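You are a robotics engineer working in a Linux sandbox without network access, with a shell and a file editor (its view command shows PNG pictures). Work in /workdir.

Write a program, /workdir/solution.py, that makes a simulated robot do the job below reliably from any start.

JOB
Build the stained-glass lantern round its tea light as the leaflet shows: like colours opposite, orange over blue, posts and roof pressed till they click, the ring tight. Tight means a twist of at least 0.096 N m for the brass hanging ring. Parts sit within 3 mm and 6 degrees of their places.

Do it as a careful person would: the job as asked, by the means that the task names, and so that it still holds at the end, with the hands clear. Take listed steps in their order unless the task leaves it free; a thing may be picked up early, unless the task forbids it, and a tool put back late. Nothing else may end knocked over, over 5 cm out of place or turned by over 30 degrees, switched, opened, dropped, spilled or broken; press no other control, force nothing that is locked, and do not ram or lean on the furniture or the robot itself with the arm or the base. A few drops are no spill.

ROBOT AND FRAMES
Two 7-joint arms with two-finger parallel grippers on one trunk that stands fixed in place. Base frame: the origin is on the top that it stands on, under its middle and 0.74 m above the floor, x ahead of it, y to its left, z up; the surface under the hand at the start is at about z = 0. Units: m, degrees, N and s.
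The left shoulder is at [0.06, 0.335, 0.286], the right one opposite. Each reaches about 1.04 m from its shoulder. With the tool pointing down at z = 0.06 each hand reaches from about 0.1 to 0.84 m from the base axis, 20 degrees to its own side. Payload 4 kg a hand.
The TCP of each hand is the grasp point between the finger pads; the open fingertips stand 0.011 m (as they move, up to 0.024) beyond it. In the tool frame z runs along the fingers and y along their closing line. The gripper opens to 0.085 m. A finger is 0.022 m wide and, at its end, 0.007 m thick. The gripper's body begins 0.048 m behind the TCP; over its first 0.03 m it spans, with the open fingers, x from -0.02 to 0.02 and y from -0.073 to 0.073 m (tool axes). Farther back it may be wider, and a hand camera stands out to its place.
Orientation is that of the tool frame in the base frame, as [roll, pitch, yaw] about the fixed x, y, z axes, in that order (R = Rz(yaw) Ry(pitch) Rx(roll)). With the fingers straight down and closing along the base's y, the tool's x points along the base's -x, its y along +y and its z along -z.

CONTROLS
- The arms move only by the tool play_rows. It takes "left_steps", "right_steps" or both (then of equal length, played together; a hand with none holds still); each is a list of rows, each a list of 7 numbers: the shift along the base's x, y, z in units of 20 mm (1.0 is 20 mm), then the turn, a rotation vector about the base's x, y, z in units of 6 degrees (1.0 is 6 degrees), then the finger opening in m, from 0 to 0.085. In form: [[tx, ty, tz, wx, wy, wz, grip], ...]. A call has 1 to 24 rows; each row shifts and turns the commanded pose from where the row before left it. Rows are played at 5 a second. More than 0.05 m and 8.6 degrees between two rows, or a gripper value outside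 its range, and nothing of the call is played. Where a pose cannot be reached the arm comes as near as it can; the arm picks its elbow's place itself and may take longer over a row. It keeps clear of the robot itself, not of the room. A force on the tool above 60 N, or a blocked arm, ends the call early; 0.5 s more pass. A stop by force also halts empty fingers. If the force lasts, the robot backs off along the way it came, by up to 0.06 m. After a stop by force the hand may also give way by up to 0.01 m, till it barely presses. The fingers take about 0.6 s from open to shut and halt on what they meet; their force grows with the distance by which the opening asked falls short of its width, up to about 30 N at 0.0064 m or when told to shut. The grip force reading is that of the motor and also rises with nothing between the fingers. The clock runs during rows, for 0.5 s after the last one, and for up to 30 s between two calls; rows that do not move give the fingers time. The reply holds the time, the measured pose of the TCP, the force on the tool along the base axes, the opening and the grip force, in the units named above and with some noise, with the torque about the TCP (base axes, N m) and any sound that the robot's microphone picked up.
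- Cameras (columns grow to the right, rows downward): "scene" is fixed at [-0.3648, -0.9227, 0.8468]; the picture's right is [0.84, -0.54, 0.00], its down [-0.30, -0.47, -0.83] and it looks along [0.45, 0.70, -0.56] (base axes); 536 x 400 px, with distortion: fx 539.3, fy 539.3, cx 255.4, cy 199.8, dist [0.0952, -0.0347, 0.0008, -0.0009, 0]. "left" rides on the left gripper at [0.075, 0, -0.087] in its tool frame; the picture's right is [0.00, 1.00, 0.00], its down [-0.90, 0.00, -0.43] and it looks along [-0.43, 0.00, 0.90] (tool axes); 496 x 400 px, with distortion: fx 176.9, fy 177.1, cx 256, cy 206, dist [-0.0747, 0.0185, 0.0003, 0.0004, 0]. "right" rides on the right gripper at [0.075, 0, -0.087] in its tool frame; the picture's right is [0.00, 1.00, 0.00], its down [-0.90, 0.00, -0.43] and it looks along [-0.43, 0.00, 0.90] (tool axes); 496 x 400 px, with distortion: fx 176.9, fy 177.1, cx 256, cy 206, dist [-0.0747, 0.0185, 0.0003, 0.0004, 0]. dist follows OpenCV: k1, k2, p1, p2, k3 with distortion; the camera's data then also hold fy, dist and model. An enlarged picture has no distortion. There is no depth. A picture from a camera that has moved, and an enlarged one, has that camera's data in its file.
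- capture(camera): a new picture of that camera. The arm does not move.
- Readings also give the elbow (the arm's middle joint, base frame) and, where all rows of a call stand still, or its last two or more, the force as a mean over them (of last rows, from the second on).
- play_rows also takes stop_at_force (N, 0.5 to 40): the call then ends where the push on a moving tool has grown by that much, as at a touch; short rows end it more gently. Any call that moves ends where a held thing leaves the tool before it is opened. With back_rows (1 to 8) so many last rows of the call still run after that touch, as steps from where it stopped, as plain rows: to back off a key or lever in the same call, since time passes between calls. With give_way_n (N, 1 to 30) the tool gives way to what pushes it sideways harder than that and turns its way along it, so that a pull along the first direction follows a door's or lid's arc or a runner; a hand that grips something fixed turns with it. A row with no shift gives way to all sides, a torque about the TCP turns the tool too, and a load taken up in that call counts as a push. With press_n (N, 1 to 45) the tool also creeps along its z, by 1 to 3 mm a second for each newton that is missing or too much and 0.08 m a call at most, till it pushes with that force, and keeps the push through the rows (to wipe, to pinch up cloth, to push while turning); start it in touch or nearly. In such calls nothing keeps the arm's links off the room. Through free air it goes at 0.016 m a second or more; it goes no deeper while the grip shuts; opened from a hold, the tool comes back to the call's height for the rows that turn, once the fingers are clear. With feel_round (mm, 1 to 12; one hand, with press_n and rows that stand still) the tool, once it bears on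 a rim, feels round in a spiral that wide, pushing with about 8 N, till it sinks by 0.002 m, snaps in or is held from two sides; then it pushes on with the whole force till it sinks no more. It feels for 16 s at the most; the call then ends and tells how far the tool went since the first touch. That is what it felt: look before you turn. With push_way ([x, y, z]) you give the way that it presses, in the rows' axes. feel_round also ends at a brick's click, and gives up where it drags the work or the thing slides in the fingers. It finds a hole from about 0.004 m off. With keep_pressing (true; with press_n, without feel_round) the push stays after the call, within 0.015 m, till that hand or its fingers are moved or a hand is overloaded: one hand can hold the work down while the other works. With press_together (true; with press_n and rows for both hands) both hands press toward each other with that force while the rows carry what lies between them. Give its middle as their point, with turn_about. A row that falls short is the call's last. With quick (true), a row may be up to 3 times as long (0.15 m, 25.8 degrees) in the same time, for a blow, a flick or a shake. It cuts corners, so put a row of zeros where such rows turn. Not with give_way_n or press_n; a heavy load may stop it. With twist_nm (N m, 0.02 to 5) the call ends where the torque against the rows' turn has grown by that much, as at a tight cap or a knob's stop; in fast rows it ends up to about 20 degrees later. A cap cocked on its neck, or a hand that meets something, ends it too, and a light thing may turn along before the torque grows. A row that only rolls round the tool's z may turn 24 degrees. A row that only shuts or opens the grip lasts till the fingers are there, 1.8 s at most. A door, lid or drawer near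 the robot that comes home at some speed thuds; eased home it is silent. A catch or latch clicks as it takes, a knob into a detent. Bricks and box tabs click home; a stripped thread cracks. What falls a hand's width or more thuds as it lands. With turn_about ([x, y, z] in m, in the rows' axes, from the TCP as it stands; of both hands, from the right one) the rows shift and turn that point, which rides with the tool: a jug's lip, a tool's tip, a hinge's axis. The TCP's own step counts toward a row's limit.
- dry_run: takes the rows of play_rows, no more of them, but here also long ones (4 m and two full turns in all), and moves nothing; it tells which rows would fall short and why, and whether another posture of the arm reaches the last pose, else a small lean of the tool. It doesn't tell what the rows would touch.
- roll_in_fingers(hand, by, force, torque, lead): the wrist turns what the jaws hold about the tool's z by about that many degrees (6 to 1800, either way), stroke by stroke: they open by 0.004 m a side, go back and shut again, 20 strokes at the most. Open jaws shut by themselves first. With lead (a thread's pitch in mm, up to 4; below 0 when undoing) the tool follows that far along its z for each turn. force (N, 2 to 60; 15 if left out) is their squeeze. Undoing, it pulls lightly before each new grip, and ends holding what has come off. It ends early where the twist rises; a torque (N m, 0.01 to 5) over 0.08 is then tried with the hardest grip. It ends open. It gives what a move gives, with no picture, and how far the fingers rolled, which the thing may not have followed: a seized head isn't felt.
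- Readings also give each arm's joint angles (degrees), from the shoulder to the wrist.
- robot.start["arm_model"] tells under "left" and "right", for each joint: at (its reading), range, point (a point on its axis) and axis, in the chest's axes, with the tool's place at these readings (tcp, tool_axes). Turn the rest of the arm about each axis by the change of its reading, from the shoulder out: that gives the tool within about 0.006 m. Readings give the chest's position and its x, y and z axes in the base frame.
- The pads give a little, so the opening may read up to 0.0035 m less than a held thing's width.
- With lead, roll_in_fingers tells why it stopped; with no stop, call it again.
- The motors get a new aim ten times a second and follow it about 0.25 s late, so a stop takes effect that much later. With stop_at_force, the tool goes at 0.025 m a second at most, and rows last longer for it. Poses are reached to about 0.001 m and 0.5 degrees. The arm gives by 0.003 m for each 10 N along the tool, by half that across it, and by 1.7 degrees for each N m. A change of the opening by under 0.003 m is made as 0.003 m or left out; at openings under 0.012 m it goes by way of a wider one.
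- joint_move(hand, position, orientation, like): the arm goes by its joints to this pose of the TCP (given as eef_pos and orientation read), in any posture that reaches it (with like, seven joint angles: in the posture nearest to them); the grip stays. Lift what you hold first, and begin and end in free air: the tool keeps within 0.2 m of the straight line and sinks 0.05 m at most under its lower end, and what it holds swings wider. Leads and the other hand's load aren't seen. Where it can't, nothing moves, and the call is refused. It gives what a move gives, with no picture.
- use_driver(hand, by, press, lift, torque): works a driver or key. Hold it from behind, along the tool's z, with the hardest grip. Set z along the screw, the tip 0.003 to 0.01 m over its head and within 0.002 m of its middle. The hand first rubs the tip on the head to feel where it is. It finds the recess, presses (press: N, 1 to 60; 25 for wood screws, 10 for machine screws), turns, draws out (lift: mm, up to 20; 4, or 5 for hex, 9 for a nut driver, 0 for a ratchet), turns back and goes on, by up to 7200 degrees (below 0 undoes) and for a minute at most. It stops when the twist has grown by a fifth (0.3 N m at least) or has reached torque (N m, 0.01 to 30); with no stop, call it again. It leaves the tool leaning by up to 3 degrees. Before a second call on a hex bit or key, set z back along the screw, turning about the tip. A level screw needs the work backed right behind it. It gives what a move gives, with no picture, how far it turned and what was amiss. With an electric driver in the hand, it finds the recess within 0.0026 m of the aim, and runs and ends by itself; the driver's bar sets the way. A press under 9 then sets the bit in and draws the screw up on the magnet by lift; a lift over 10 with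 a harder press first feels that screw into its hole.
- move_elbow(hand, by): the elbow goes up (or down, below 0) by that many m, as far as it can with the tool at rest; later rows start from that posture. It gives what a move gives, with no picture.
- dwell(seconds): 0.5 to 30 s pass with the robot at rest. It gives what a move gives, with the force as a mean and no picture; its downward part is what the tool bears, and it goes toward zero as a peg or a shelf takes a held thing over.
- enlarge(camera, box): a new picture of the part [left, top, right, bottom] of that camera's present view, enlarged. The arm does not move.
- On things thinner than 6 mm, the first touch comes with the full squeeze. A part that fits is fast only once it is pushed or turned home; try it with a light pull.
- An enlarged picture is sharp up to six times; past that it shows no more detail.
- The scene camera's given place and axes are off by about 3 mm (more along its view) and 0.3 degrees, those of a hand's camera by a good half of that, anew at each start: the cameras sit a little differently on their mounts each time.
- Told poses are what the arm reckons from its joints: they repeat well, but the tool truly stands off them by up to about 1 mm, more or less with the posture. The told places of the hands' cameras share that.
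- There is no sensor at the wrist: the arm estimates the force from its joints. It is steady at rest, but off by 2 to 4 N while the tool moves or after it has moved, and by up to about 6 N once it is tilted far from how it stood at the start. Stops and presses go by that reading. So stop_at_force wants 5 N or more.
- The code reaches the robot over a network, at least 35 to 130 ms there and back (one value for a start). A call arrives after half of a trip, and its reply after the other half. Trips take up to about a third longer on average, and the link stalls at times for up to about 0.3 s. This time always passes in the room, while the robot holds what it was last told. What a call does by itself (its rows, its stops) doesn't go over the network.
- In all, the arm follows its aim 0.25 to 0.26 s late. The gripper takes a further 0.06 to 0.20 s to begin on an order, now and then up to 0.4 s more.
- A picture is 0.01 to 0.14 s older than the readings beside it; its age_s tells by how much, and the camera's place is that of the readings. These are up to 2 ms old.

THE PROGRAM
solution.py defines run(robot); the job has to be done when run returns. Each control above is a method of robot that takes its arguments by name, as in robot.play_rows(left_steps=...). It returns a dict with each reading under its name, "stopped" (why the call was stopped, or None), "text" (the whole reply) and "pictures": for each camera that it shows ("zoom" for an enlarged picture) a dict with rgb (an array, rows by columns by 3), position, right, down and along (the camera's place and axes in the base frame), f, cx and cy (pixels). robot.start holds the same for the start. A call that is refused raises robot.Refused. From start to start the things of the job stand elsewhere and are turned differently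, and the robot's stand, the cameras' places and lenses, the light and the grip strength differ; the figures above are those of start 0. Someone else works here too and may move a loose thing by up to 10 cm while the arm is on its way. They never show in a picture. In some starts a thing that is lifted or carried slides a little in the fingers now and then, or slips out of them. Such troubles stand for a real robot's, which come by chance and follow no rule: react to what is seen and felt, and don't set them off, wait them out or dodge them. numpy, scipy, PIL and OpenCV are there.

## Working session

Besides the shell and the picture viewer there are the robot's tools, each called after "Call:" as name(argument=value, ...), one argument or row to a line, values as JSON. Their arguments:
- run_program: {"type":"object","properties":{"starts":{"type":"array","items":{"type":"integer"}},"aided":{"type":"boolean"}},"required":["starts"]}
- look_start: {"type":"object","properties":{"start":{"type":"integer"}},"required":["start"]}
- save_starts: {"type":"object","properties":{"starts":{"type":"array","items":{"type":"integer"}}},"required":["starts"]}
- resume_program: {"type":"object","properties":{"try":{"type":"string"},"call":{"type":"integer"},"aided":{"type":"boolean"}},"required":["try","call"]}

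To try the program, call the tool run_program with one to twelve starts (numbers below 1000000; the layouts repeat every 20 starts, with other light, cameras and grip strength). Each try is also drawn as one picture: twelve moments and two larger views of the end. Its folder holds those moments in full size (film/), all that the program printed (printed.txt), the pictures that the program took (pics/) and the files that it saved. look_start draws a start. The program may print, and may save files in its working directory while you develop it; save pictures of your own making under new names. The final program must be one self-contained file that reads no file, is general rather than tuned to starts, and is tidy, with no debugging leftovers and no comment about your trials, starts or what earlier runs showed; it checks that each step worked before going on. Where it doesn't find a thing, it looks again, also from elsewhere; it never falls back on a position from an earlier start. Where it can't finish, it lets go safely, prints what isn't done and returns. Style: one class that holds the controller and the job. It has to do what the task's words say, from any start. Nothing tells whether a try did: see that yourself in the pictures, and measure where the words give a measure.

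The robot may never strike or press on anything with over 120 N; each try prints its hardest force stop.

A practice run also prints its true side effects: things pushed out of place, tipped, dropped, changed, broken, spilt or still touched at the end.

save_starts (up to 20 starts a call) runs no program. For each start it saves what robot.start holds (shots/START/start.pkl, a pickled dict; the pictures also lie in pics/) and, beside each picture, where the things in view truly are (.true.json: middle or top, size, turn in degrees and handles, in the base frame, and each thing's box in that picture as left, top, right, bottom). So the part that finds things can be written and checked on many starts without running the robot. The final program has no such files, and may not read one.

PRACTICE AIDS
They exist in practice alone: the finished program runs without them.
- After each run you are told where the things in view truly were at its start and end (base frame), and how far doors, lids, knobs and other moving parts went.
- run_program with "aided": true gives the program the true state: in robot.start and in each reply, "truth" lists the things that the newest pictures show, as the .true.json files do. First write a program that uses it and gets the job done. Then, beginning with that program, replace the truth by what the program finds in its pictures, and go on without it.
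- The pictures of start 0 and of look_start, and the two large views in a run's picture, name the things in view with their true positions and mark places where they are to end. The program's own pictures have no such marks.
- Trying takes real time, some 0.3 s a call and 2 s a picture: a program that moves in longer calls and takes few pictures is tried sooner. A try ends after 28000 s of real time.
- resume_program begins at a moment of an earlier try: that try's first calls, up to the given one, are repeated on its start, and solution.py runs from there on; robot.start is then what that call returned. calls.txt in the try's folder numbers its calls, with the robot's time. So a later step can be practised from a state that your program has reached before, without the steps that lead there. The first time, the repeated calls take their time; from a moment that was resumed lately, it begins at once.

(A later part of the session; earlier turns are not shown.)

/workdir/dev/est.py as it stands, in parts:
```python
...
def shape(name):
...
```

Call:
run_program(
  starts=[613,812,813,814,815,816,817,818,819,820,821,822],
)

```text
start 613: the program ran to its end; ended at 931 s after 729 calls; force stops 0; side effects: none; picture: runs/044_start613/film.png
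truly, at the start (base frame, m): white tea light middle [0.32, 0.2, 0.023], turned -90.0 degrees; tall blue pane middle [0.213, 0.065, 0.045], turned 0.0 degrees; grey glazing bar middle [0.213, 0.245, 0.028], turned 0.0 degrees; short orange pane middle [0.213, -0.165, 0.035], turned 0.0 degrees; tall blue pane middle [0.213, 0.11, 0.045], turned 0.0 degrees; grey glazing bar middle [0.213, 0.285, 0.028], turned 0.0 degrees; short orange pane middle [0.213, -0.21, 0.035], turned 0.0 degrees; tall green pane middle [0.213, 0.155, 0.045], turned 0.0 degrees; grey glazing bar middle [0.213, 0.325, 0.028], turned 0.0 degrees; short red pane middle [0.213, -0.255, 0.035], turned 0.0 degrees; tall green pane middle [0.213, 0.2, 0.045], turned 0.0 degrees; grey glazing bar middle [0.213, 0.365, 0.028], turned 0.0 degrees; short red pane middle [0.213, -0.3, 0.035], turned 0.0 degrees; grooved lantern post middle [0.273, -0.365, 0.073], turned -90.0 degrees; grooved lantern post middle [0.273, -0.425, 0.073], turned -90.0 degrees; grooved lantern post middle [0.217, -0.365, 0.073], turned -90.0 degrees
truly, at the end (base frame, m): white tea light middle [0.231, -0.049, 0.037], turned -90.0 degrees; tall blue pane middle [0.189, -0.05, 0.059], turned 90.0 degrees; grey glazing bar middle [0.272, -0.05, 0.09], turned 89.0 degrees; short orange pane middle [0.188, -0.05, 0.111], turned -90.0 degrees; tall blue pane middle [0.272, -0.05, 0.059], turned 90.0 degrees; grey glazing bar middle [0.188, -0.05, 0.09], turned 90.0 degrees; short orange pane middle [0.273, -0.05, 0.111], turned -91.0 degrees; tall green pane middle [0.23, -0.008, 0.059], turned 0.0 degrees; grey glazing bar middle [0.23, -0.092, 0.09], turned -1.0 degrees; short red pane middle [0.23, -0.091, 0.111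], turned 0.0 degrees; tall green pane middle [0.23, -0.092, 0.059], turned -1.0 degrees; grey glazing bar middle [0.231, -0.008, 0.09], turned 0.0 degrees; short red pane middle [0.231, -0.007, 0.111], turned 0.0 degrees; grooved lantern post middle [0.188, -0.008, 0.077], turned -90.0 degrees; grooved lantern post middle [0.272, -0.092, 0.077], turned -91.0 degrees; grooved lantern post middle [0.188, -0.092, 0.077], turned -90.0 degrees
The post has slid in the fingers.
The post has slid in the fingers.
The post has slid in the fingers.
The orange pane has slipped out of the fingers.
The lantern is built.

start 812: the program ran to its end; ended at 931 s after 714 calls; force stops 0; side effects: none; picture: runs/044_start812/film.png
truly, at the start (base frame, m): white tea light middle [0.32, 0.2, 0.023], turned -90.0 degrees; tall blue pane middle [0.213, 0.065, 0.045], turned 0.0 degrees; grey glazing bar middle [0.213, 0.245, 0.028], turned 0.0 degrees; short orange pane middle [0.213, -0.165, 0.035], turned 0.0 degrees; tall blue pane middle [0.213, 0.11, 0.045], turned 0.0 degrees; grey glazing bar middle [0.213, 0.285, 0.028], turned 0.0 degrees; short orange pane middle [0.213, -0.21, 0.035], turned 0.0 degrees; tall green pane middle [0.213, 0.155, 0.045], turned 0.0 degrees; grey glazing bar middle [0.213, 0.325, 0.028], turned 0.0 degrees; short red pane middle [0.213, -0.255, 0.035], turned 0.0 degrees; tall green pane middle [0.213, 0.2, 0.045], turned 0.0 degrees; grey glazing bar middle [0.213, 0.365, 0.028], turned 0.0 degrees; short red pane middle [0.213, -0.3, 0.035], turned 0.0 degrees; grooved lantern post middle [0.273, -0.365, 0.073], turned -90.0 degrees; grooved lantern post middle [0.273, -0.425, 0.073], turned -90.0 degrees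; grooved lantern post middle [0.217, -0.365, 0.073], turned -90.0 degrees
truly, at the end (base frame, m): white tea light middle [0.23, -0.05, 0.037], turned -91.0 degrees; tall blue pane middle [0.188, -0.05, 0.059], turned 89.0 degrees; grey glazing bar middle [0.272, -0.05, 0.09], turned 90.0 degrees; short orange pane middle [0.188, -0.049, 0.111], turned -91.0 degrees; tall blue pane middle [0.272, -0.05, 0.059], turned 90.0 degrees; grey glazing bar middle [0.189, -0.049, 0.09], turned 89.0 degrees; short orange pane middle [0.272, -0.05, 0.111], turned -90.0 degrees; tall green pane middle [0.23, -0.008, 0.059], turned -1.0 degrees; grey glazing bar middle [0.229, -0.092, 0.09], turned 0.0 degrees; short red pane middle [0.229, -0.092, 0.111], turned -1.0 degrees; tall green pane middle [0.23, -0.092, 0.059], turned 0.0 degrees; grey glazing bar middle [0.23, -0.008, 0.09], turned 0.0 degrees; short red pane middle [0.23, -0.007, 0.111], turned -1.0 degrees; grooved lantern post middle [0.272, -0.092, 0.077], turned -91.0 degrees; grooved lantern post middle [0.188, -0.092, 0.077], turned -90.0 degrees; copper lantern roof middle [0.23, -0.05, 0.158], turned -91.0 degrees
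The lantern is built.

start 813: the program ran to its end; ended at 996 s after 737 calls; force stops 0; side effects: none; picture: runs/044_start813/film.png
truly, at the start (base frame, m): white tea light middle [0.32, 0.2, 0.023], turned -90.0 degrees; tall blue pane middle [0.213, 0.065, 0.045], turned 0.0 degrees; grey glazing bar middle [0.213, 0.245, 0.028], turned 0.0 degrees; short orange pane middle [0.213, -0.165, 0.035], turned 0.0 degrees; tall blue pane middle [0.213, 0.11, 0.045], turned 0.0 degrees; grey glazing bar middle [0.213, 0.285, 0.028], turned 0.0 degrees; short orange pane middle [0.213, -0.21, 0.035], turned 0.0 degrees; tall green pane middle [0.213, 0.155, 0.045], turned 0.0 degrees; grey glazing bar middle [0.213, 0.325, 0.028], turned 0.0 degrees; short red pane middle [0.213, -0.255, 0.035], turned 0.0 degrees; tall green pane middle [0.213, 0.2, 0.045], turned 0.0 degrees; grey glazing bar middle [0.213, 0.365, 0.028], turned 0.0 degrees; short red pane middle [0.213, -0.3, 0.035], turned 0.0 degrees; grooved lantern post middle [0.273, -0.365, 0.073], turned -90.0 degrees; grooved lantern post middle [0.273, -0.425, 0.073], turned -90.0 degrees; grooved lantern post middle [0.217, -0.365, 0.073], turned -90.0 degrees
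truly, at the end (base frame, m): white tea light middle [0.231, -0.05, 0.037], turned -91.0 degrees; tall blue pane middle [0.188, -0.05, 0.059], turned 90.0 degrees; grey glazing bar middle [0.272, -0.051, 0.09], turned 90.0 degrees; short orange pane middle [0.188, -0.05, 0.111], turned -90.0 degrees; tall blue pane middle [0.272, -0.051, 0.059], turned 90.0 degrees; grey glazing bar middle [0.188, -0.05, 0.09], turned 90.0 degrees; short orange pane middle [0.272, -0.051, 0.111], turned -91.0 degrees; tall green pane middle [0.231, -0.008, 0.059], turned 0.0 degrees; grey glazing bar middle [0.229, -0.092, 0.09], turned -1.0 degrees; short red pane middle [0.229, -0.092, 0.111], turned -1.0 degrees; tall green pane middle [0.229, -0.092, 0.059], turned 0.0 degrees; grey glazing bar middle [0.23, -0.008, 0.09], turned 0.0 degrees; short red pane middle [0.231, -0.008, 0.111], turned 0.0 degrees; grooved lantern post middle [0.272, -0.008, 0.077], turned -91.0 degrees; grooved lantern post middle [0.272, -0.092, 0.077], turned -91.0 degrees; grooved lantern post middle [0.188, -0.092, 0.077], turned -91.0 degrees
The post has slid in the fingers.
The glazing bar has slid in the fingers.
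The orange pane has slid in the fingers.
The ring has slipped out of the fingers.
The lantern is built.

start 814: the program ran to its end; ended at 915 s after 702 calls; force stops 0; side effects: none; picture: runs/044_start814/film.png
truly, at the start (base frame, m): white tea light middle [0.32, 0.2, 0.023], turned -90.0 degrees; tall blue pane middle [0.213, 0.065, 0.045], turned 0.0 degrees; grey glazing bar middle [0.213, 0.245, 0.028], turned 0.0 degrees; short orange pane middle [0.213, -0.165, 0.035], turned 0.0 degrees; tall blue pane middle [0.213, 0.11, 0.045], turned 0.0 degrees; grey glazing bar middle [0.213, 0.285, 0.028], turned 0.0 degrees; short orange pane middle [0.213, -0.21, 0.035], turned 0.0 degrees; tall green pane middle [0.213, 0.155, 0.045], turned 0.0 degrees; grey glazing bar middle [0.213, 0.325, 0.028], turned 0.0 degrees; short red pane middle [0.213, -0.255, 0.035], turned 0.0 degrees; tall green pane middle [0.213, 0.2, 0.045], turned 0.0 degrees; grey glazing bar middle [0.213, 0.365, 0.028], turned 0.0 degrees; short red pane middle [0.213, -0.3, 0.035], turned 0.0 degrees; grooved lantern post middle [0.273, -0.365, 0.073], turned -90.0 degrees; grooved lantern post middle [0.273, -0.425, 0.073], turned -90.0 degrees; grooved lantern post middle [0.217, -0.365, 0.073], turned -90.0 degrees
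truly, at the end (base frame, m): white tea light middle [0.231, -0.05, 0.037], turned -90.0 degrees; tall blue pane middle [0.188, -0.049, 0.059], turned 90.0 degrees; grey glazing bar middle [0.273, -0.05, 0.09], turned 90.0 degrees; short orange pane middle [0.189, -0.05, 0.111], turned -90.0 degrees; tall blue pane middle [0.272, -0.049, 0.059], turned 90.0 degrees; grey glazing bar middle [0.189, -0.05, 0.09], turned 90.0 degrees; short orange pane middle [0.273, -0.05, 0.111], turned -90.0 degrees; tall green pane middle [0.231, -0.007, 0.059], turned 0.0 degrees; grey glazing bar middle [0.231, -0.091, 0.09], turned 0.0 degrees; short red pane middle [0.23, -0.092, 0.111], turned 0.0 degrees; tall green pane middle [0.23, -0.091, 0.059], turned 0.0 degrees; grey glazing bar middle [0.231, -0.007, 0.09], turned 0.0 degrees; short red pane middle [0.231, -0.007, 0.111], turned 0.0 degrees; grooved lantern post middle [0.273, -0.008, 0.077], turned -90.0 degrees; grooved lantern post middle [0.272, -0.092, 0.077], turned -90.0 degrees; grooved lantern post middle [0.188, -0.092, 0.077], turned -90.0 degrees
The lantern is built.

start 815: the program ran to its end; ended at 952 s after 733 calls; force stops 0; side effects: none; picture: runs/044_start815/film.png
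truly, at the start (base frame, m): white tea light middle [0.32, 0.2, 0.023], turned -90.0 degrees; tall blue pane middle [0.213, 0.065, 0.045], turned 0.0 degrees; grey glazing bar middle [0.213, 0.245, 0.028], turned 0.0 degrees; short orange pane middle [0.213, -0.165, 0.035], turned 0.0 degrees; tall blue pane middle [0.213, 0.11, 0.045], turned 0.0 degrees; grey glazing bar middle [0.213, 0.285, 0.028], turned 0.0 degrees; short orange pane middle [0.213, -0.21, 0.035], turned 0.0 degrees; tall green pane middle [0.213, 0.155, 0.045], turned 0.0 degrees; grey glazing bar middle [0.213, 0.325, 0.028], turned 0.0 degrees; short red pane middle [0.213, -0.255, 0.035], turned 0.0 degrees; tall green pane middle [0.213, 0.2, 0.045], turned 0.0 degrees; grey glazing bar middle [0.213, 0.365, 0.028], turned 0.0 degrees; short red pane middle [0.213, -0.3, 0.035], turned 0.0 degrees; grooved lantern post middle [0.273, -0.365, 0.073], turned -90.0 degrees; grooved lantern post middle [0.273, -0.425, 0.073], turned -90.0 degrees; grooved lantern post middle [0.217, -0.365, 0.073], turned -90.0 degrees
truly, at the end (base frame, m): white tea light middle [0.23, -0.05, 0.037], turned -90.0 degrees; tall blue pane middle [0.189, -0.05, 0.059], turned 90.0 degrees; grey glazing bar middle [0.273, -0.05, 0.09], turned 90.0 degrees; short orange pane middle [0.188, -0.05, 0.111], turned -90.0 degrees; tall blue pane middle [0.272, -0.05, 0.059], turned 90.0 degrees; grey glazing bar middle [0.188, -0.05, 0.09], turned 90.0 degrees; short orange pane middle [0.273, -0.05, 0.111], turned -90.0 degrees; tall green pane middle [0.23, -0.008, 0.059], turned 0.0 degrees; grey glazing bar middle [0.231, -0.092, 0.09], turned 0.0 degrees; short red pane middle [0.23, -0.092, 0.111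], turned -1.0 degrees; tall green pane middle [0.231, -0.092, 0.059], turned 0.0 degrees; grey glazing bar middle [0.231, -0.007, 0.09], turned 0.0 degrees; grooved lantern post middle [0.189, -0.008, 0.077], turned -90.0 degrees; grooved lantern post middle [0.272, -0.092, 0.077], turned -90.0 degrees; grooved lantern post middle [0.188, -0.092, 0.077], turned -90.0 degrees; copper lantern roof middle [0.23, -0.05, 0.158], turned -90.0 degrees
The lantern is built.

start 816: the program ran to its end; ended at 1038 s after 770 calls; force stops 0; side effects: none; picture: runs/044_start816/film.png
truly, at the start (base frame, m): white tea light middle [0.32, 0.2, 0.023], turned -90.0 degrees; tall blue pane middle [0.213, 0.065, 0.045], turned 0.0 degrees; grey glazing bar middle [0.213, 0.245, 0.028], turned 0.0 degrees; short orange pane middle [0.213, -0.165, 0.035], turned 0.0 degrees; tall blue pane middle [0.213, 0.11, 0.045], turned 0.0 degrees; grey glazing bar middle [0.213, 0.285, 0.028], turned 0.0 degrees; short orange pane middle [0.213, -0.21, 0.035], turned 0.0 degrees; tall green pane middle [0.213, 0.155, 0.045], turned 0.0 degrees; grey glazing bar middle [0.213, 0.325, 0.028], turned 0.0 degrees; short red pane middle [0.213, -0.255, 0.035], turned 0.0 degrees; tall green pane middle [0.213, 0.2, 0.045], turned 0.0 degrees; grey glazing bar middle [0.213, 0.365, 0.028], turned 0.0 degrees; short red pane middle [0.213, -0.3, 0.035], turned 0.0 degrees; grooved lantern post middle [0.273, -0.365, 0.073], turned -90.0 degrees; grooved lantern post middle [0.273, -0.425, 0.073], turned -90.0 degrees; grooved lantern post middle [0.217, -0.365, 0.073], turned -90.0 degrees
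truly, at the end (base frame, m): white tea light middle [0.231, -0.051, 0.037], turned -90.0 degrees; tall blue pane middle [0.188, -0.051, 0.059], turned 90.0 degrees; grey glazing bar middle [0.272, -0.051, 0.09], turned 90.0 degrees; short orange pane middle [0.189, -0.051, 0.111], turned -90.0 degrees; tall blue pane middle [0.272, -0.05, 0.059], turned 90.0 degrees; grey glazing bar middle [0.189, -0.051, 0.09], turned 90.0 degrees; short orange pane middle [0.273, -0.051, 0.111], turned -90.0 degrees; tall green pane middle [0.231, -0.008, 0.059], turned 0.0 degrees; grey glazing bar middle [0.23, -0.093, 0.09], turned 0.0 degrees; short red pane middle [0.23, -0.092, 0.111], turned 0.0 degrees; tall green pane middle [0.23, -0.093, 0.059], turned 0.0 degrees; grey glazing bar middle [0.23, -0.008, 0.09], turned 0.0 degrees; short red pane middle [0.231, -0.008, 0.111], turned 0.0 degrees; grooved lantern post middle [0.273, -0.008, 0.077], turned -91.0 degrees; grooved lantern post middle [0.189, -0.008, 0.077], turned -91.0 degrees; grooved lantern post middle [0.272, -0.092, 0.077], turned -90.0 degrees
The green pane has slid in the fingers.
The roof has slipped out of the fingers.
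The lantern is built.

start 817: the program ran to its end; ended at 903 s after 693 calls; force stops 0; side effects: none; picture: runs/044_start817/film.png
truly, at the start (base frame, m): white tea light middle [0.32, 0.2, 0.023], turned -90.0 degrees; tall blue pane middle [0.213, 0.065, 0.045], turned 0.0 degrees; grey glazing bar middle [0.213, 0.245, 0.028], turned 0.0 degrees; short orange pane middle [0.213, -0.165, 0.035], turned 0.0 degrees; tall blue pane middle [0.213, 0.11, 0.045], turned 0.0 degrees; grey glazing bar middle [0.213, 0.285, 0.028], turned 0.0 degrees; short orange pane middle [0.213, -0.21, 0.035], turned 0.0 degrees; tall green pane middle [0.213, 0.155, 0.045], turned 0.0 degrees; grey glazing bar middle [0.213, 0.325, 0.028], turned 0.0 degrees; short red pane middle [0.213, -0.255, 0.035], turned 0.0 degrees; tall green pane middle [0.213, 0.2, 0.045], turned 0.0 degrees; grey glazing bar middle [0.213, 0.365, 0.028], turned 0.0 degrees; short red pane middle [0.213, -0.3, 0.035], turned 0.0 degrees; grooved lantern post middle [0.273, -0.365, 0.073], turned -90.0 degrees; grooved lantern post middle [0.273, -0.425, 0.073], turned -90.0 degrees; grooved lantern post middle [0.217, -0.365, 0.073], turned -90.0 degrees
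truly, at the end (base frame, m): white tea light middle [0.23, -0.05, 0.037], turned -90.0 degrees; tall blue pane middle [0.188, -0.05, 0.059], turned 90.0 degrees; grey glazing bar middle [0.272, -0.051, 0.09], turned 90.0 degrees; short orange pane middle [0.189, -0.05, 0.111], turned -90.0 degrees; tall blue pane middle [0.272, -0.05, 0.059], turned 90.0 degrees; grey glazing bar middle [0.188, -0.05, 0.09], turned 90.0 degrees; short orange pane middle [0.273, -0.05, 0.111], turned -90.0 degrees; tall green pane middle [0.231, -0.008, 0.059], turned 0.0 degrees; grey glazing bar middle [0.23, -0.092, 0.09], turned 0.0 degrees; short red pane middle [0.23, -0.092, 0.111], turned 0.0 degrees; tall green pane middle [0.23, -0.092, 0.059], turned 0.0 degrees; grey glazing bar middle [0.231, -0.008, 0.09], turned 0.0 degrees; short red pane middle [0.231, -0.008, 0.111], turned 0.0 degrees; grooved lantern post middle [0.272, -0.008, 0.077], turned -90.0 degrees; grooved lantern post middle [0.188, -0.008, 0.077], turned -90.0 degrees; grooved lantern post middle [0.272, -0.092, 0.077], turned -90.0 degrees
The lantern is built.

start 818: the program ran to its end; ended at 939 s after 690 calls; force stops 0; side effects: none; picture: runs/044_start818/film.png
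truly, at the start (base frame, m): white tea light middle [0.32, 0.2, 0.023], turned -90.0 degrees; tall blue pane middle [0.213, 0.065, 0.045], turned 0.0 degrees; grey glazing bar middle [0.213, 0.245, 0.028], turned 0.0 degrees; short orange pane middle [0.213, -0.165, 0.035], turned 0.0 degrees; tall blue pane middle [0.213, 0.11, 0.045], turned 0.0 degrees; grey glazing bar middle [0.213, 0.285, 0.028], turned 0.0 degrees; short orange pane middle [0.213, -0.21, 0.035], turned 0.0 degrees; tall green pane middle [0.213, 0.155, 0.045], turned 0.0 degrees; grey glazing bar middle [0.213, 0.325, 0.028], turned 0.0 degrees; short red pane middle [0.213, -0.255, 0.035], turned 0.0 degrees; tall green pane middle [0.213, 0.2, 0.045], turned 0.0 degrees; grey glazing bar middle [0.213, 0.365, 0.028], turned 0.0 degrees; short red pane middle [0.213, -0.3, 0.035], turned 0.0 degrees; grooved lantern post middle [0.273, -0.365, 0.073], turned -90.0 degrees; grooved lantern post middle [0.273, -0.425, 0.073], turned -90.0 degrees; grooved lantern post middle [0.217, -0.365, 0.073], turned -90.0 degrees
truly, at the end (base frame, m): white tea light middle [0.23, -0.05, 0.037], turned -91.0 degrees; tall blue pane middle [0.188, -0.05, 0.059], turned 90.0 degrees; grey glazing bar middle [0.272, -0.05, 0.09], turned 90.0 degrees; short orange pane middle [0.188, -0.049, 0.111], turned -90.0 degrees; tall blue pane middle [0.272, -0.05, 0.059], turned 90.0 degrees; grey glazing bar middle [0.188, -0.05, 0.09], turned 90.0 degrees; short orange pane middle [0.272, -0.05, 0.111], turned -90.0 degrees; tall green pane middle [0.23, -0.008, 0.059], turned 0.0 degrees; grey glazing bar middle [0.229, -0.092, 0.09], turned -1.0 degrees; short red pane middle [0.229, -0.092, 0.111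], turned -1.0 degrees; tall green pane middle [0.229, -0.092, 0.059], turned 0.0 degrees; grey glazing bar middle [0.23, -0.008, 0.09], turned 0.0 degrees; grooved lantern post middle [0.188, -0.008, 0.077], turned -91.0 degrees; grooved lantern post middle [0.272, -0.092, 0.077], turned -91.0 degrees; grooved lantern post middle [0.188, -0.091, 0.077], turned -90.0 degrees; copper lantern roof middle [0.23, -0.05, 0.158], turned -91.0 degrees
The lantern is built.

start 819: the program ran to its end; ended at 1152 s after 798 calls; force stops 0; side effects: none; picture: runs/044_start819/film.png
truly, at the start (base frame, m): white tea light middle [0.32, 0.2, 0.023], turned -90.0 degrees; tall blue pane middle [0.213, 0.065, 0.045], turned 0.0 degrees; grey glazing bar middle [0.213, 0.245, 0.028], turned 0.0 degrees; short orange pane middle [0.213, -0.165, 0.035], turned 0.0 degrees; tall blue pane middle [0.213, 0.11, 0.045], turned 0.0 degrees; grey glazing bar middle [0.213, 0.285, 0.028], turned 0.0 degrees; short orange pane middle [0.213, -0.21, 0.035], turned 0.0 degrees; tall green pane middle [0.213, 0.155, 0.045], turned 0.0 degrees; grey glazing bar middle [0.213, 0.325, 0.028], turned 0.0 degrees; short red pane middle [0.213, -0.255, 0.035], turned 0.0 degrees; tall green pane middle [0.213, 0.2, 0.045], turned 0.0 degrees; grey glazing bar middle [0.213, 0.365, 0.028], turned 0.0 degrees; short red pane middle [0.213, -0.3, 0.035], turned 0.0 degrees; grooved lantern post middle [0.273, -0.365, 0.073], turned -90.0 degrees; grooved lantern post middle [0.273, -0.425, 0.073], turned -90.0 degrees; grooved lantern post middle [0.217, -0.365, 0.073], turned -90.0 degrees
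truly, at the end (base frame, m): white tea light middle [0.229, -0.05, 0.037], turned -99.0 degrees; tall blue pane middle [0.187, -0.049, 0.059], turned 90.0 degrees; grey glazing bar middle [0.272, -0.049, 0.09], turned 90.0 degrees; short orange pane middle [0.187, -0.049, 0.111], turned -90.0 degrees; tall blue pane middle [0.272, -0.049, 0.059], turned 90.0 degrees; grey glazing bar middle [0.187, -0.049, 0.09], turned 90.0 degrees; short orange pane middle [0.271, -0.049, 0.111], turned -90.0 degrees; tall green pane middle [0.229, -0.007, 0.059], turned 0.0 degrees; grey glazing bar middle [0.229, -0.091, 0.09], turned 0.0 degrees; short red pane middle [0.229, -0.091, 0.111], turned 0.0 degrees; tall green pane middle [0.23, -0.091, 0.059], turned 0.0 degrees; grey glazing bar middle [0.229, -0.007, 0.09], turned 0.0 degrees; grooved lantern post middle [0.188, -0.007, 0.077], turned -89.0 degrees; grooved lantern post middle [0.271, -0.092, 0.077], turned -90.0 degrees; grooved lantern post middle [0.187, -0.091, 0.077], turned -90.0 degrees; copper lantern roof middle [0.229, -0.049, 0.158], turned -90.0 degrees
The glazing bar has slid in the fingers.
The orange pane has slid in the fingers.
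The orange pane has slid in the fingers.
The orange pane has slid in the fingers.
The roof has slid in the fingers.
The ring has slipped out of the fingers.
The lantern is built.

start 820: the program ran to its end; ended at 1033 s after 795 calls; force stops 0; side effects: none; picture: runs/044_start820/film.png
truly, at the start (base frame, m): white tea light middle [0.32, 0.2, 0.023], turned -90.0 degrees; tall blue pane middle [0.213, 0.065, 0.045], turned 0.0 degrees; grey glazing bar middle [0.213, 0.245, 0.028], turned 0.0 degrees; short orange pane middle [0.213, -0.165, 0.035], turned 0.0 degrees; tall blue pane middle [0.213, 0.11, 0.045], turned 0.0 degrees; grey glazing bar middle [0.213, 0.285, 0.028], turned 0.0 degrees; short orange pane middle [0.213, -0.21, 0.035], turned 0.0 degrees; tall green pane middle [0.213, 0.155, 0.045], turned 0.0 degrees; grey glazing bar middle [0.213, 0.325, 0.028], turned 0.0 degrees; short red pane middle [0.213, -0.255, 0.035], turned 0.0 degrees; tall green pane middle [0.213, 0.2, 0.045], turned 0.0 degrees; grey glazing bar middle [0.213, 0.365, 0.028], turned 0.0 degrees; short red pane middle [0.213, -0.3, 0.035], turned 0.0 degrees; grooved lantern post middle [0.273, -0.365, 0.073], turned -90.0 degrees; grooved lantern post middle [0.273, -0.425, 0.073], turned -90.0 degrees; grooved lantern post middle [0.217, -0.365, 0.073], turned -90.0 degrees
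truly, at the end (base frame, m): white tea light middle [0.23, -0.05, 0.037], turned -90.0 degrees; tall blue pane middle [0.188, -0.05, 0.059], turned 90.0 degrees; grey glazing bar middle [0.272, -0.05, 0.09], turned 90.0 degrees; short orange pane middle [0.188, -0.05, 0.111], turned -90.0 degrees; tall blue pane middle [0.272, -0.05, 0.059], turned 90.0 degrees; grey glazing bar middle [0.188, -0.05, 0.09], turned 90.0 degrees; short orange pane middle [0.273, -0.05, 0.111], turned -90.0 degrees; tall green pane middle [0.231, -0.008, 0.059], turned 0.0 degrees; grey glazing bar middle [0.23, -0.092, 0.09], turned 0.0 degrees; short red pane middle [0.23, -0.091, 0.111], turned 0.0 degrees; tall green pane middle [0.23, -0.092, 0.059], turned 0.0 degrees; grey glazing bar middle [0.231, -0.008, 0.09], turned 0.0 degrees; grooved lantern post middle [0.188, -0.008, 0.077], turned -88.0 degrees; grooved lantern post middle [0.272, -0.092, 0.077], turned -90.0 degrees; grooved lantern post middle [0.188, -0.092, 0.077], turned -90.0 degrees; copper lantern roof middle [0.23, -0.05, 0.158], turned -90.0 degrees
The glazing bar has slid in the fingers.
The orange pane has slid in the fingers.
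The orange pane has slid in the fingers.
The red pane has slid in the fingers.
The lantern is built.

start 821: the program ran to its end; ended at 982 s after 748 calls; force stops 0; side effects: none; picture: runs/044_start821/film.png
truly, at the start (base frame, m): white tea light middle [0.32, 0.2, 0.023], turned -90.0 degrees; tall blue pane middle [0.213, 0.065, 0.045], turned 0.0 degrees; grey glazing bar middle [0.213, 0.245, 0.028], turned 0.0 degrees; short orange pane middle [0.213, -0.165, 0.035], turned 0.0 degrees; tall blue pane middle [0.213, 0.11, 0.045], turned 0.0 degrees; grey glazing bar middle [0.213, 0.285, 0.028], turned 0.0 degrees; short orange pane middle [0.213, -0.21, 0.035], turned 0.0 degrees; tall green pane middle [0.213, 0.155, 0.045], turned 0.0 degrees; grey glazing bar middle [0.213, 0.325, 0.028], turned 0.0 degrees; short red pane middle [0.213, -0.255, 0.035], turned 0.0 degrees; tall green pane middle [0.213, 0.2, 0.045], turned 0.0 degrees; grey glazing bar middle [0.213, 0.365, 0.028], turned 0.0 degrees; short red pane middle [0.213, -0.3, 0.035], turned 0.0 degrees; grooved lantern post middle [0.273, -0.365, 0.073], turned -90.0 degrees; grooved lantern post middle [0.273, -0.425, 0.073], turned -90.0 degrees; grooved lantern post middle [0.217, -0.365, 0.073], turned -90.0 degrees
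truly, at the end (base frame, m): white tea light middle [0.23, -0.051, 0.037], turned -90.0 degrees; tall blue pane middle [0.188, -0.05, 0.059], turned 90.0 degrees; grey glazing bar middle [0.272, -0.051, 0.09], turned 90.0 degrees; short orange pane middle [0.188, -0.05, 0.111], turned -90.0 degrees; tall blue pane middle [0.272, -0.051, 0.059], turned 90.0 degrees; grey glazing bar middle [0.188, -0.05, 0.09], turned 89.0 degrees; short orange pane middle [0.272, -0.051, 0.111], turned -90.0 degrees; tall green pane middle [0.231, -0.008, 0.059], turned 0.0 degrees; grey glazing bar middle [0.229, -0.092, 0.09], turned -1.0 degrees; short red pane middle [0.23, -0.092, 0.111], turned 0.0 degrees; tall green pane middle [0.23, -0.092, 0.059], turned 0.0 degrees; grey glazing bar middle [0.23, -0.008, 0.09], turned 0.0 degrees; grooved lantern post middle [0.272, -0.008, 0.077], turned -91.0 degrees; grooved lantern post middle [0.272, -0.092, 0.077], turned -91.0 degrees; grooved lantern post middle [0.188, -0.092, 0.077], turned -91.0 degrees; copper lantern roof middle [0.23, -0.05, 0.158], turned -90.0 degrees
The lantern is built.

start 822: the program ran to its end; ended at 975 s after 754 calls; force stops 0; side effects: none; picture: runs/044_start822/film.png
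truly, at the start (base frame, m): white tea light middle [0.32, 0.2, 0.023], turned -90.0 degrees; tall blue pane middle [0.213, 0.065, 0.045], turned 0.0 degrees; grey glazing bar middle [0.213, 0.245, 0.028], turned 0.0 degrees; short orange pane middle [0.213, -0.165, 0.035], turned 0.0 degrees; tall blue pane middle [0.213, 0.11, 0.045], turned 0.0 degrees; grey glazing bar middle [0.213, 0.285, 0.028], turned 0.0 degrees; short orange pane middle [0.213, -0.21, 0.035], turned 0.0 degrees; tall green pane middle [0.213, 0.155, 0.045], turned 0.0 degrees; grey glazing bar middle [0.213, 0.325, 0.028], turned 0.0 degrees; short red pane middle [0.213, -0.255, 0.035], turned 0.0 degrees; tall green pane middle [0.213, 0.2, 0.045], turned 0.0 degrees; grey glazing bar middle [0.213, 0.365, 0.028], turned 0.0 degrees; short red pane middle [0.213, -0.3, 0.035], turned 0.0 degrees; grooved lantern post middle [0.273, -0.365, 0.073], turned -90.0 degrees; grooved lantern post middle [0.273, -0.425, 0.073], turned -90.0 degrees; grooved lantern post middle [0.217, -0.365, 0.073], turned -90.0 degrees
truly, at the end (base frame, m): white tea light middle [0.23, -0.05, 0.037], turned -91.0 degrees; tall blue pane middle [0.188, -0.05, 0.059], turned 90.0 degrees; grey glazing bar middle [0.272, -0.05, 0.09], turned 90.0 degrees; short orange pane middle [0.189, -0.05, 0.111], turned -90.0 degrees; tall blue pane middle [0.272, -0.05, 0.059], turned 90.0 degrees; grey glazing bar middle [0.188, -0.05, 0.09], turned 90.0 degrees; short orange pane middle [0.272, -0.05, 0.111], turned -90.0 degrees; tall green pane middle [0.23, -0.008, 0.059], turned 0.0 degrees; grey glazing bar middle [0.231, -0.092, 0.09], turned 0.0 degrees; short red pane middle [0.231, -0.091, 0.111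], turned 0.0 degrees; tall green pane middle [0.231, -0.092, 0.059], turned 0.0 degrees; grey glazing bar middle [0.23, -0.008, 0.09], turned 0.0 degrees; short red pane middle [0.231, -0.008, 0.111], turned 0.0 degrees; grooved lantern post middle [0.273, -0.008, 0.077], turned -89.0 degrees; grooved lantern post middle [0.272, -0.092, 0.077], turned -89.0 degrees; grooved lantern post middle [0.188, -0.092, 0.077], turned -89.0 degrees
The lantern is built.
```

```bash
cd /workdir; md5sum solution.py src/main_v14.py; ls runs/044_start813 runs/044_start813/film; ls runs/044_start813/pics | tail -8; python3 -c "
import cv2;print(cv2.imread('runs/044_start813/film.png').shape)"; for d in runs/044_start*; do echo -n "$d snaps/pops/thuds: "; echo $(grep -oi snap $d/calls.txt | wc -l) $(grep -oi pop $d/calls.txt | wc -l) $(grep -oi thud $d/calls.txt | wc -l); done; tail -4 runs/044_start813/calls.txt | cut -c1-200
```

```text
e7a0bfe4ec683f1c00e49e9635243450  solution.py
e7a0bfe4ec683f1c00e49e9635243450  src/main_v14.py
runs/044_start813:
calls.txt
film
film.png
pics
printed.txt
solution.py

runs/044_start813/film:
00_0s.png
01_37s.png
02_74s.png
03_114s.png
04_164s.png
05_229s.png
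06_363s.png
07_499s.png
08_648s.png
09_760s.png
10_889s.png
11_996s.png
777_zoom.json
777_zoom.png
779_zoom.json
779_zoom.png
784_zoom.json
784_zoom.png
790_zoom.json
790_zoom.png
(1000, 1280, 3)
runs/044_start613 snaps/pops/thuds: 0 0 0
runs/044_start812 snaps/pops/thuds: 0 0 0
runs/044_start813 snaps/pops/thuds: 0 0 0
runs/044_start814 snaps/pops/thuds: 0 0 0
runs/044_start815 snaps/pops/thuds: 0 0 0
runs/044_start816 snaps/pops/thuds: 0 0 0
runs/044_start817 snaps/pops/thuds: 0 0 0
runs/044_start818 snaps/pops/thuds: 0 0 0
runs/044_start819 snaps/pops/thuds: 0 0 0
runs/044_start820 snaps/pops/thuds: 0 0 0
runs/044_start821 snaps/pops/thuds: 0 0 0
runs/044_start822 snaps/pops/thuds: 0 0 0
734 988.9 s play_rows
735 990.7 s play_rows
736 994.5 s play_rows
737 995.5 s play_rows
```

View /workdir/runs/044_start819/film.png

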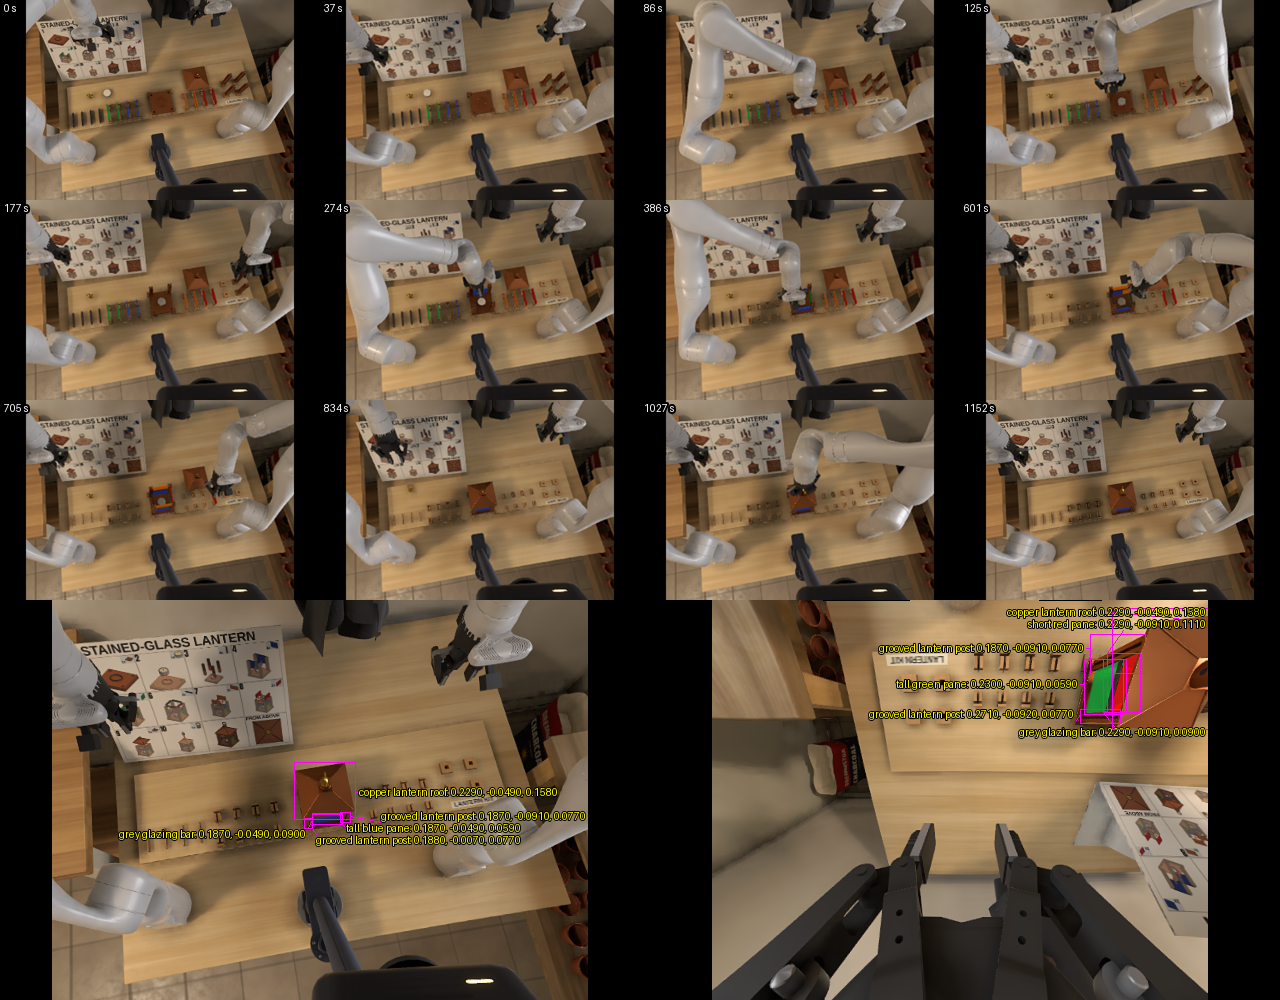

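```bash
cd /workdir; cat > /tmp/v.py <<'EOF'
import cv2, glob, numpy as np, os
ds=sorted(glob.glob('runs/044_start*'))
ends=[];rings=[]
for d in ds:
    f=sorted(glob.glob(d+'/film/*.png'))[-1]
    im=cv2.imread(f); h,w=im.shape[:2]
    im=cv2.resize(im[int(h*.2):int(h*.8),int(w*.1):int(w*.9)],(480,270),interpolation=cv2.INTER_CUBIC)
    cv2.putText(im,d[-3:],(4,18),0,0.6,(0,255,255),2); ends.append(im)
    ps=sorted(glob.glob(d+'/pics/*.png'),key=lambda p:int(os.path.basename(p).split('_')[0]))[-3:]
    row=np.hstack([cv2.resize(cv2.imread(p),(248,200),interpolation=cv2.INTER_AREA) for p in ps])
    cv2.putText(row,d[-3:],(4,18),0,0.6,(0,255,255),2); rings.append(row)
cv2.imwrite('/tmp/ends.png',np.vstack([np.hstack(ends[i:i+3]) for i in range(0,12,3)]))
cv2.imwrite('/tmp/rings.png',np.vstack([np.hstack(rings[i:i+2]) for i in range(0,12,2)]))
EOF
python3 /tmp/v.py
```

```text
(no output)
```

View /tmp/ends.png

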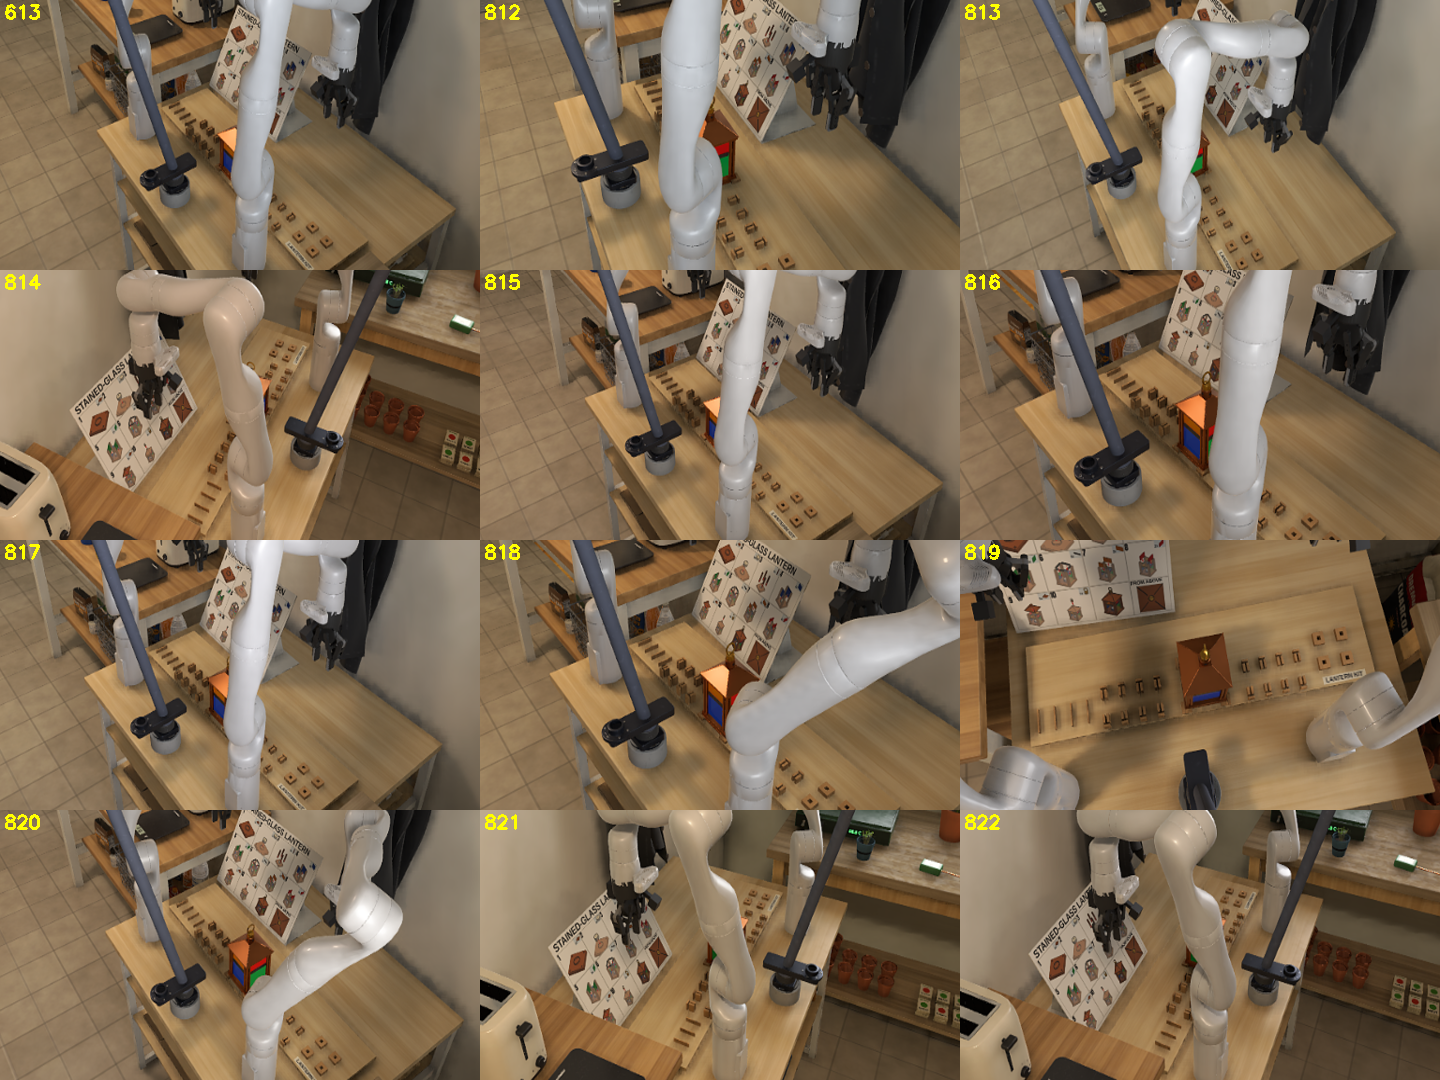

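View /tmp/rings.png

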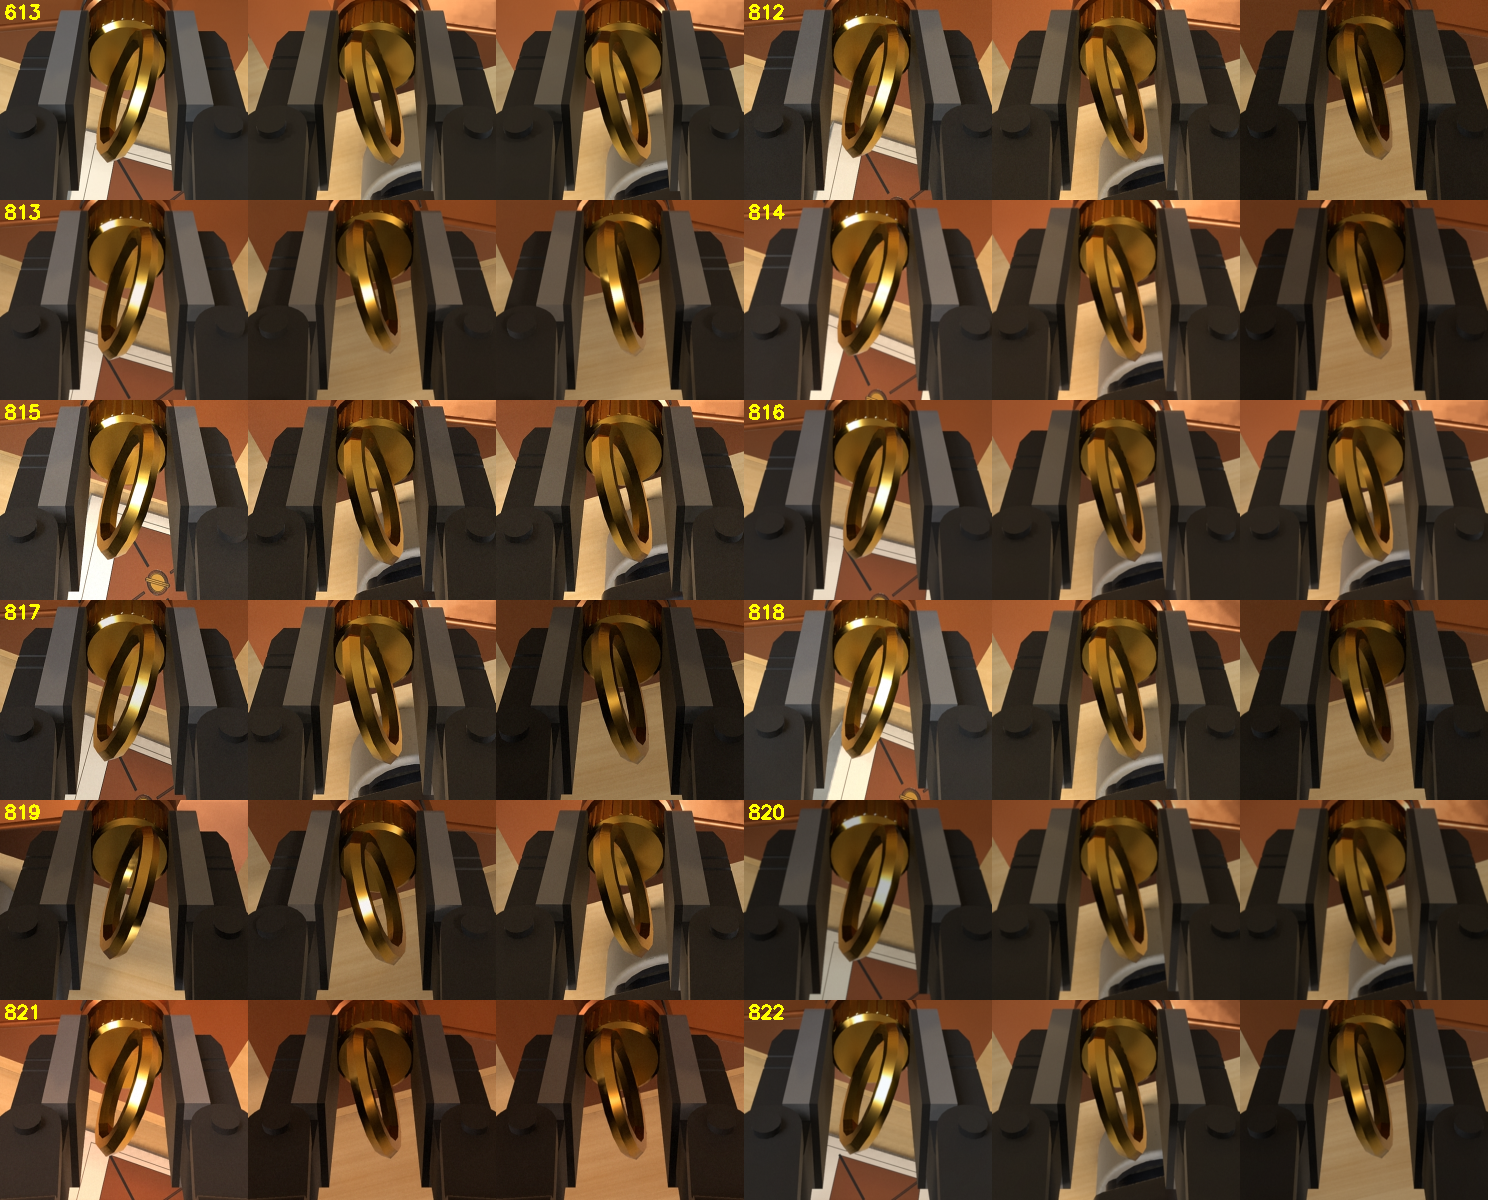

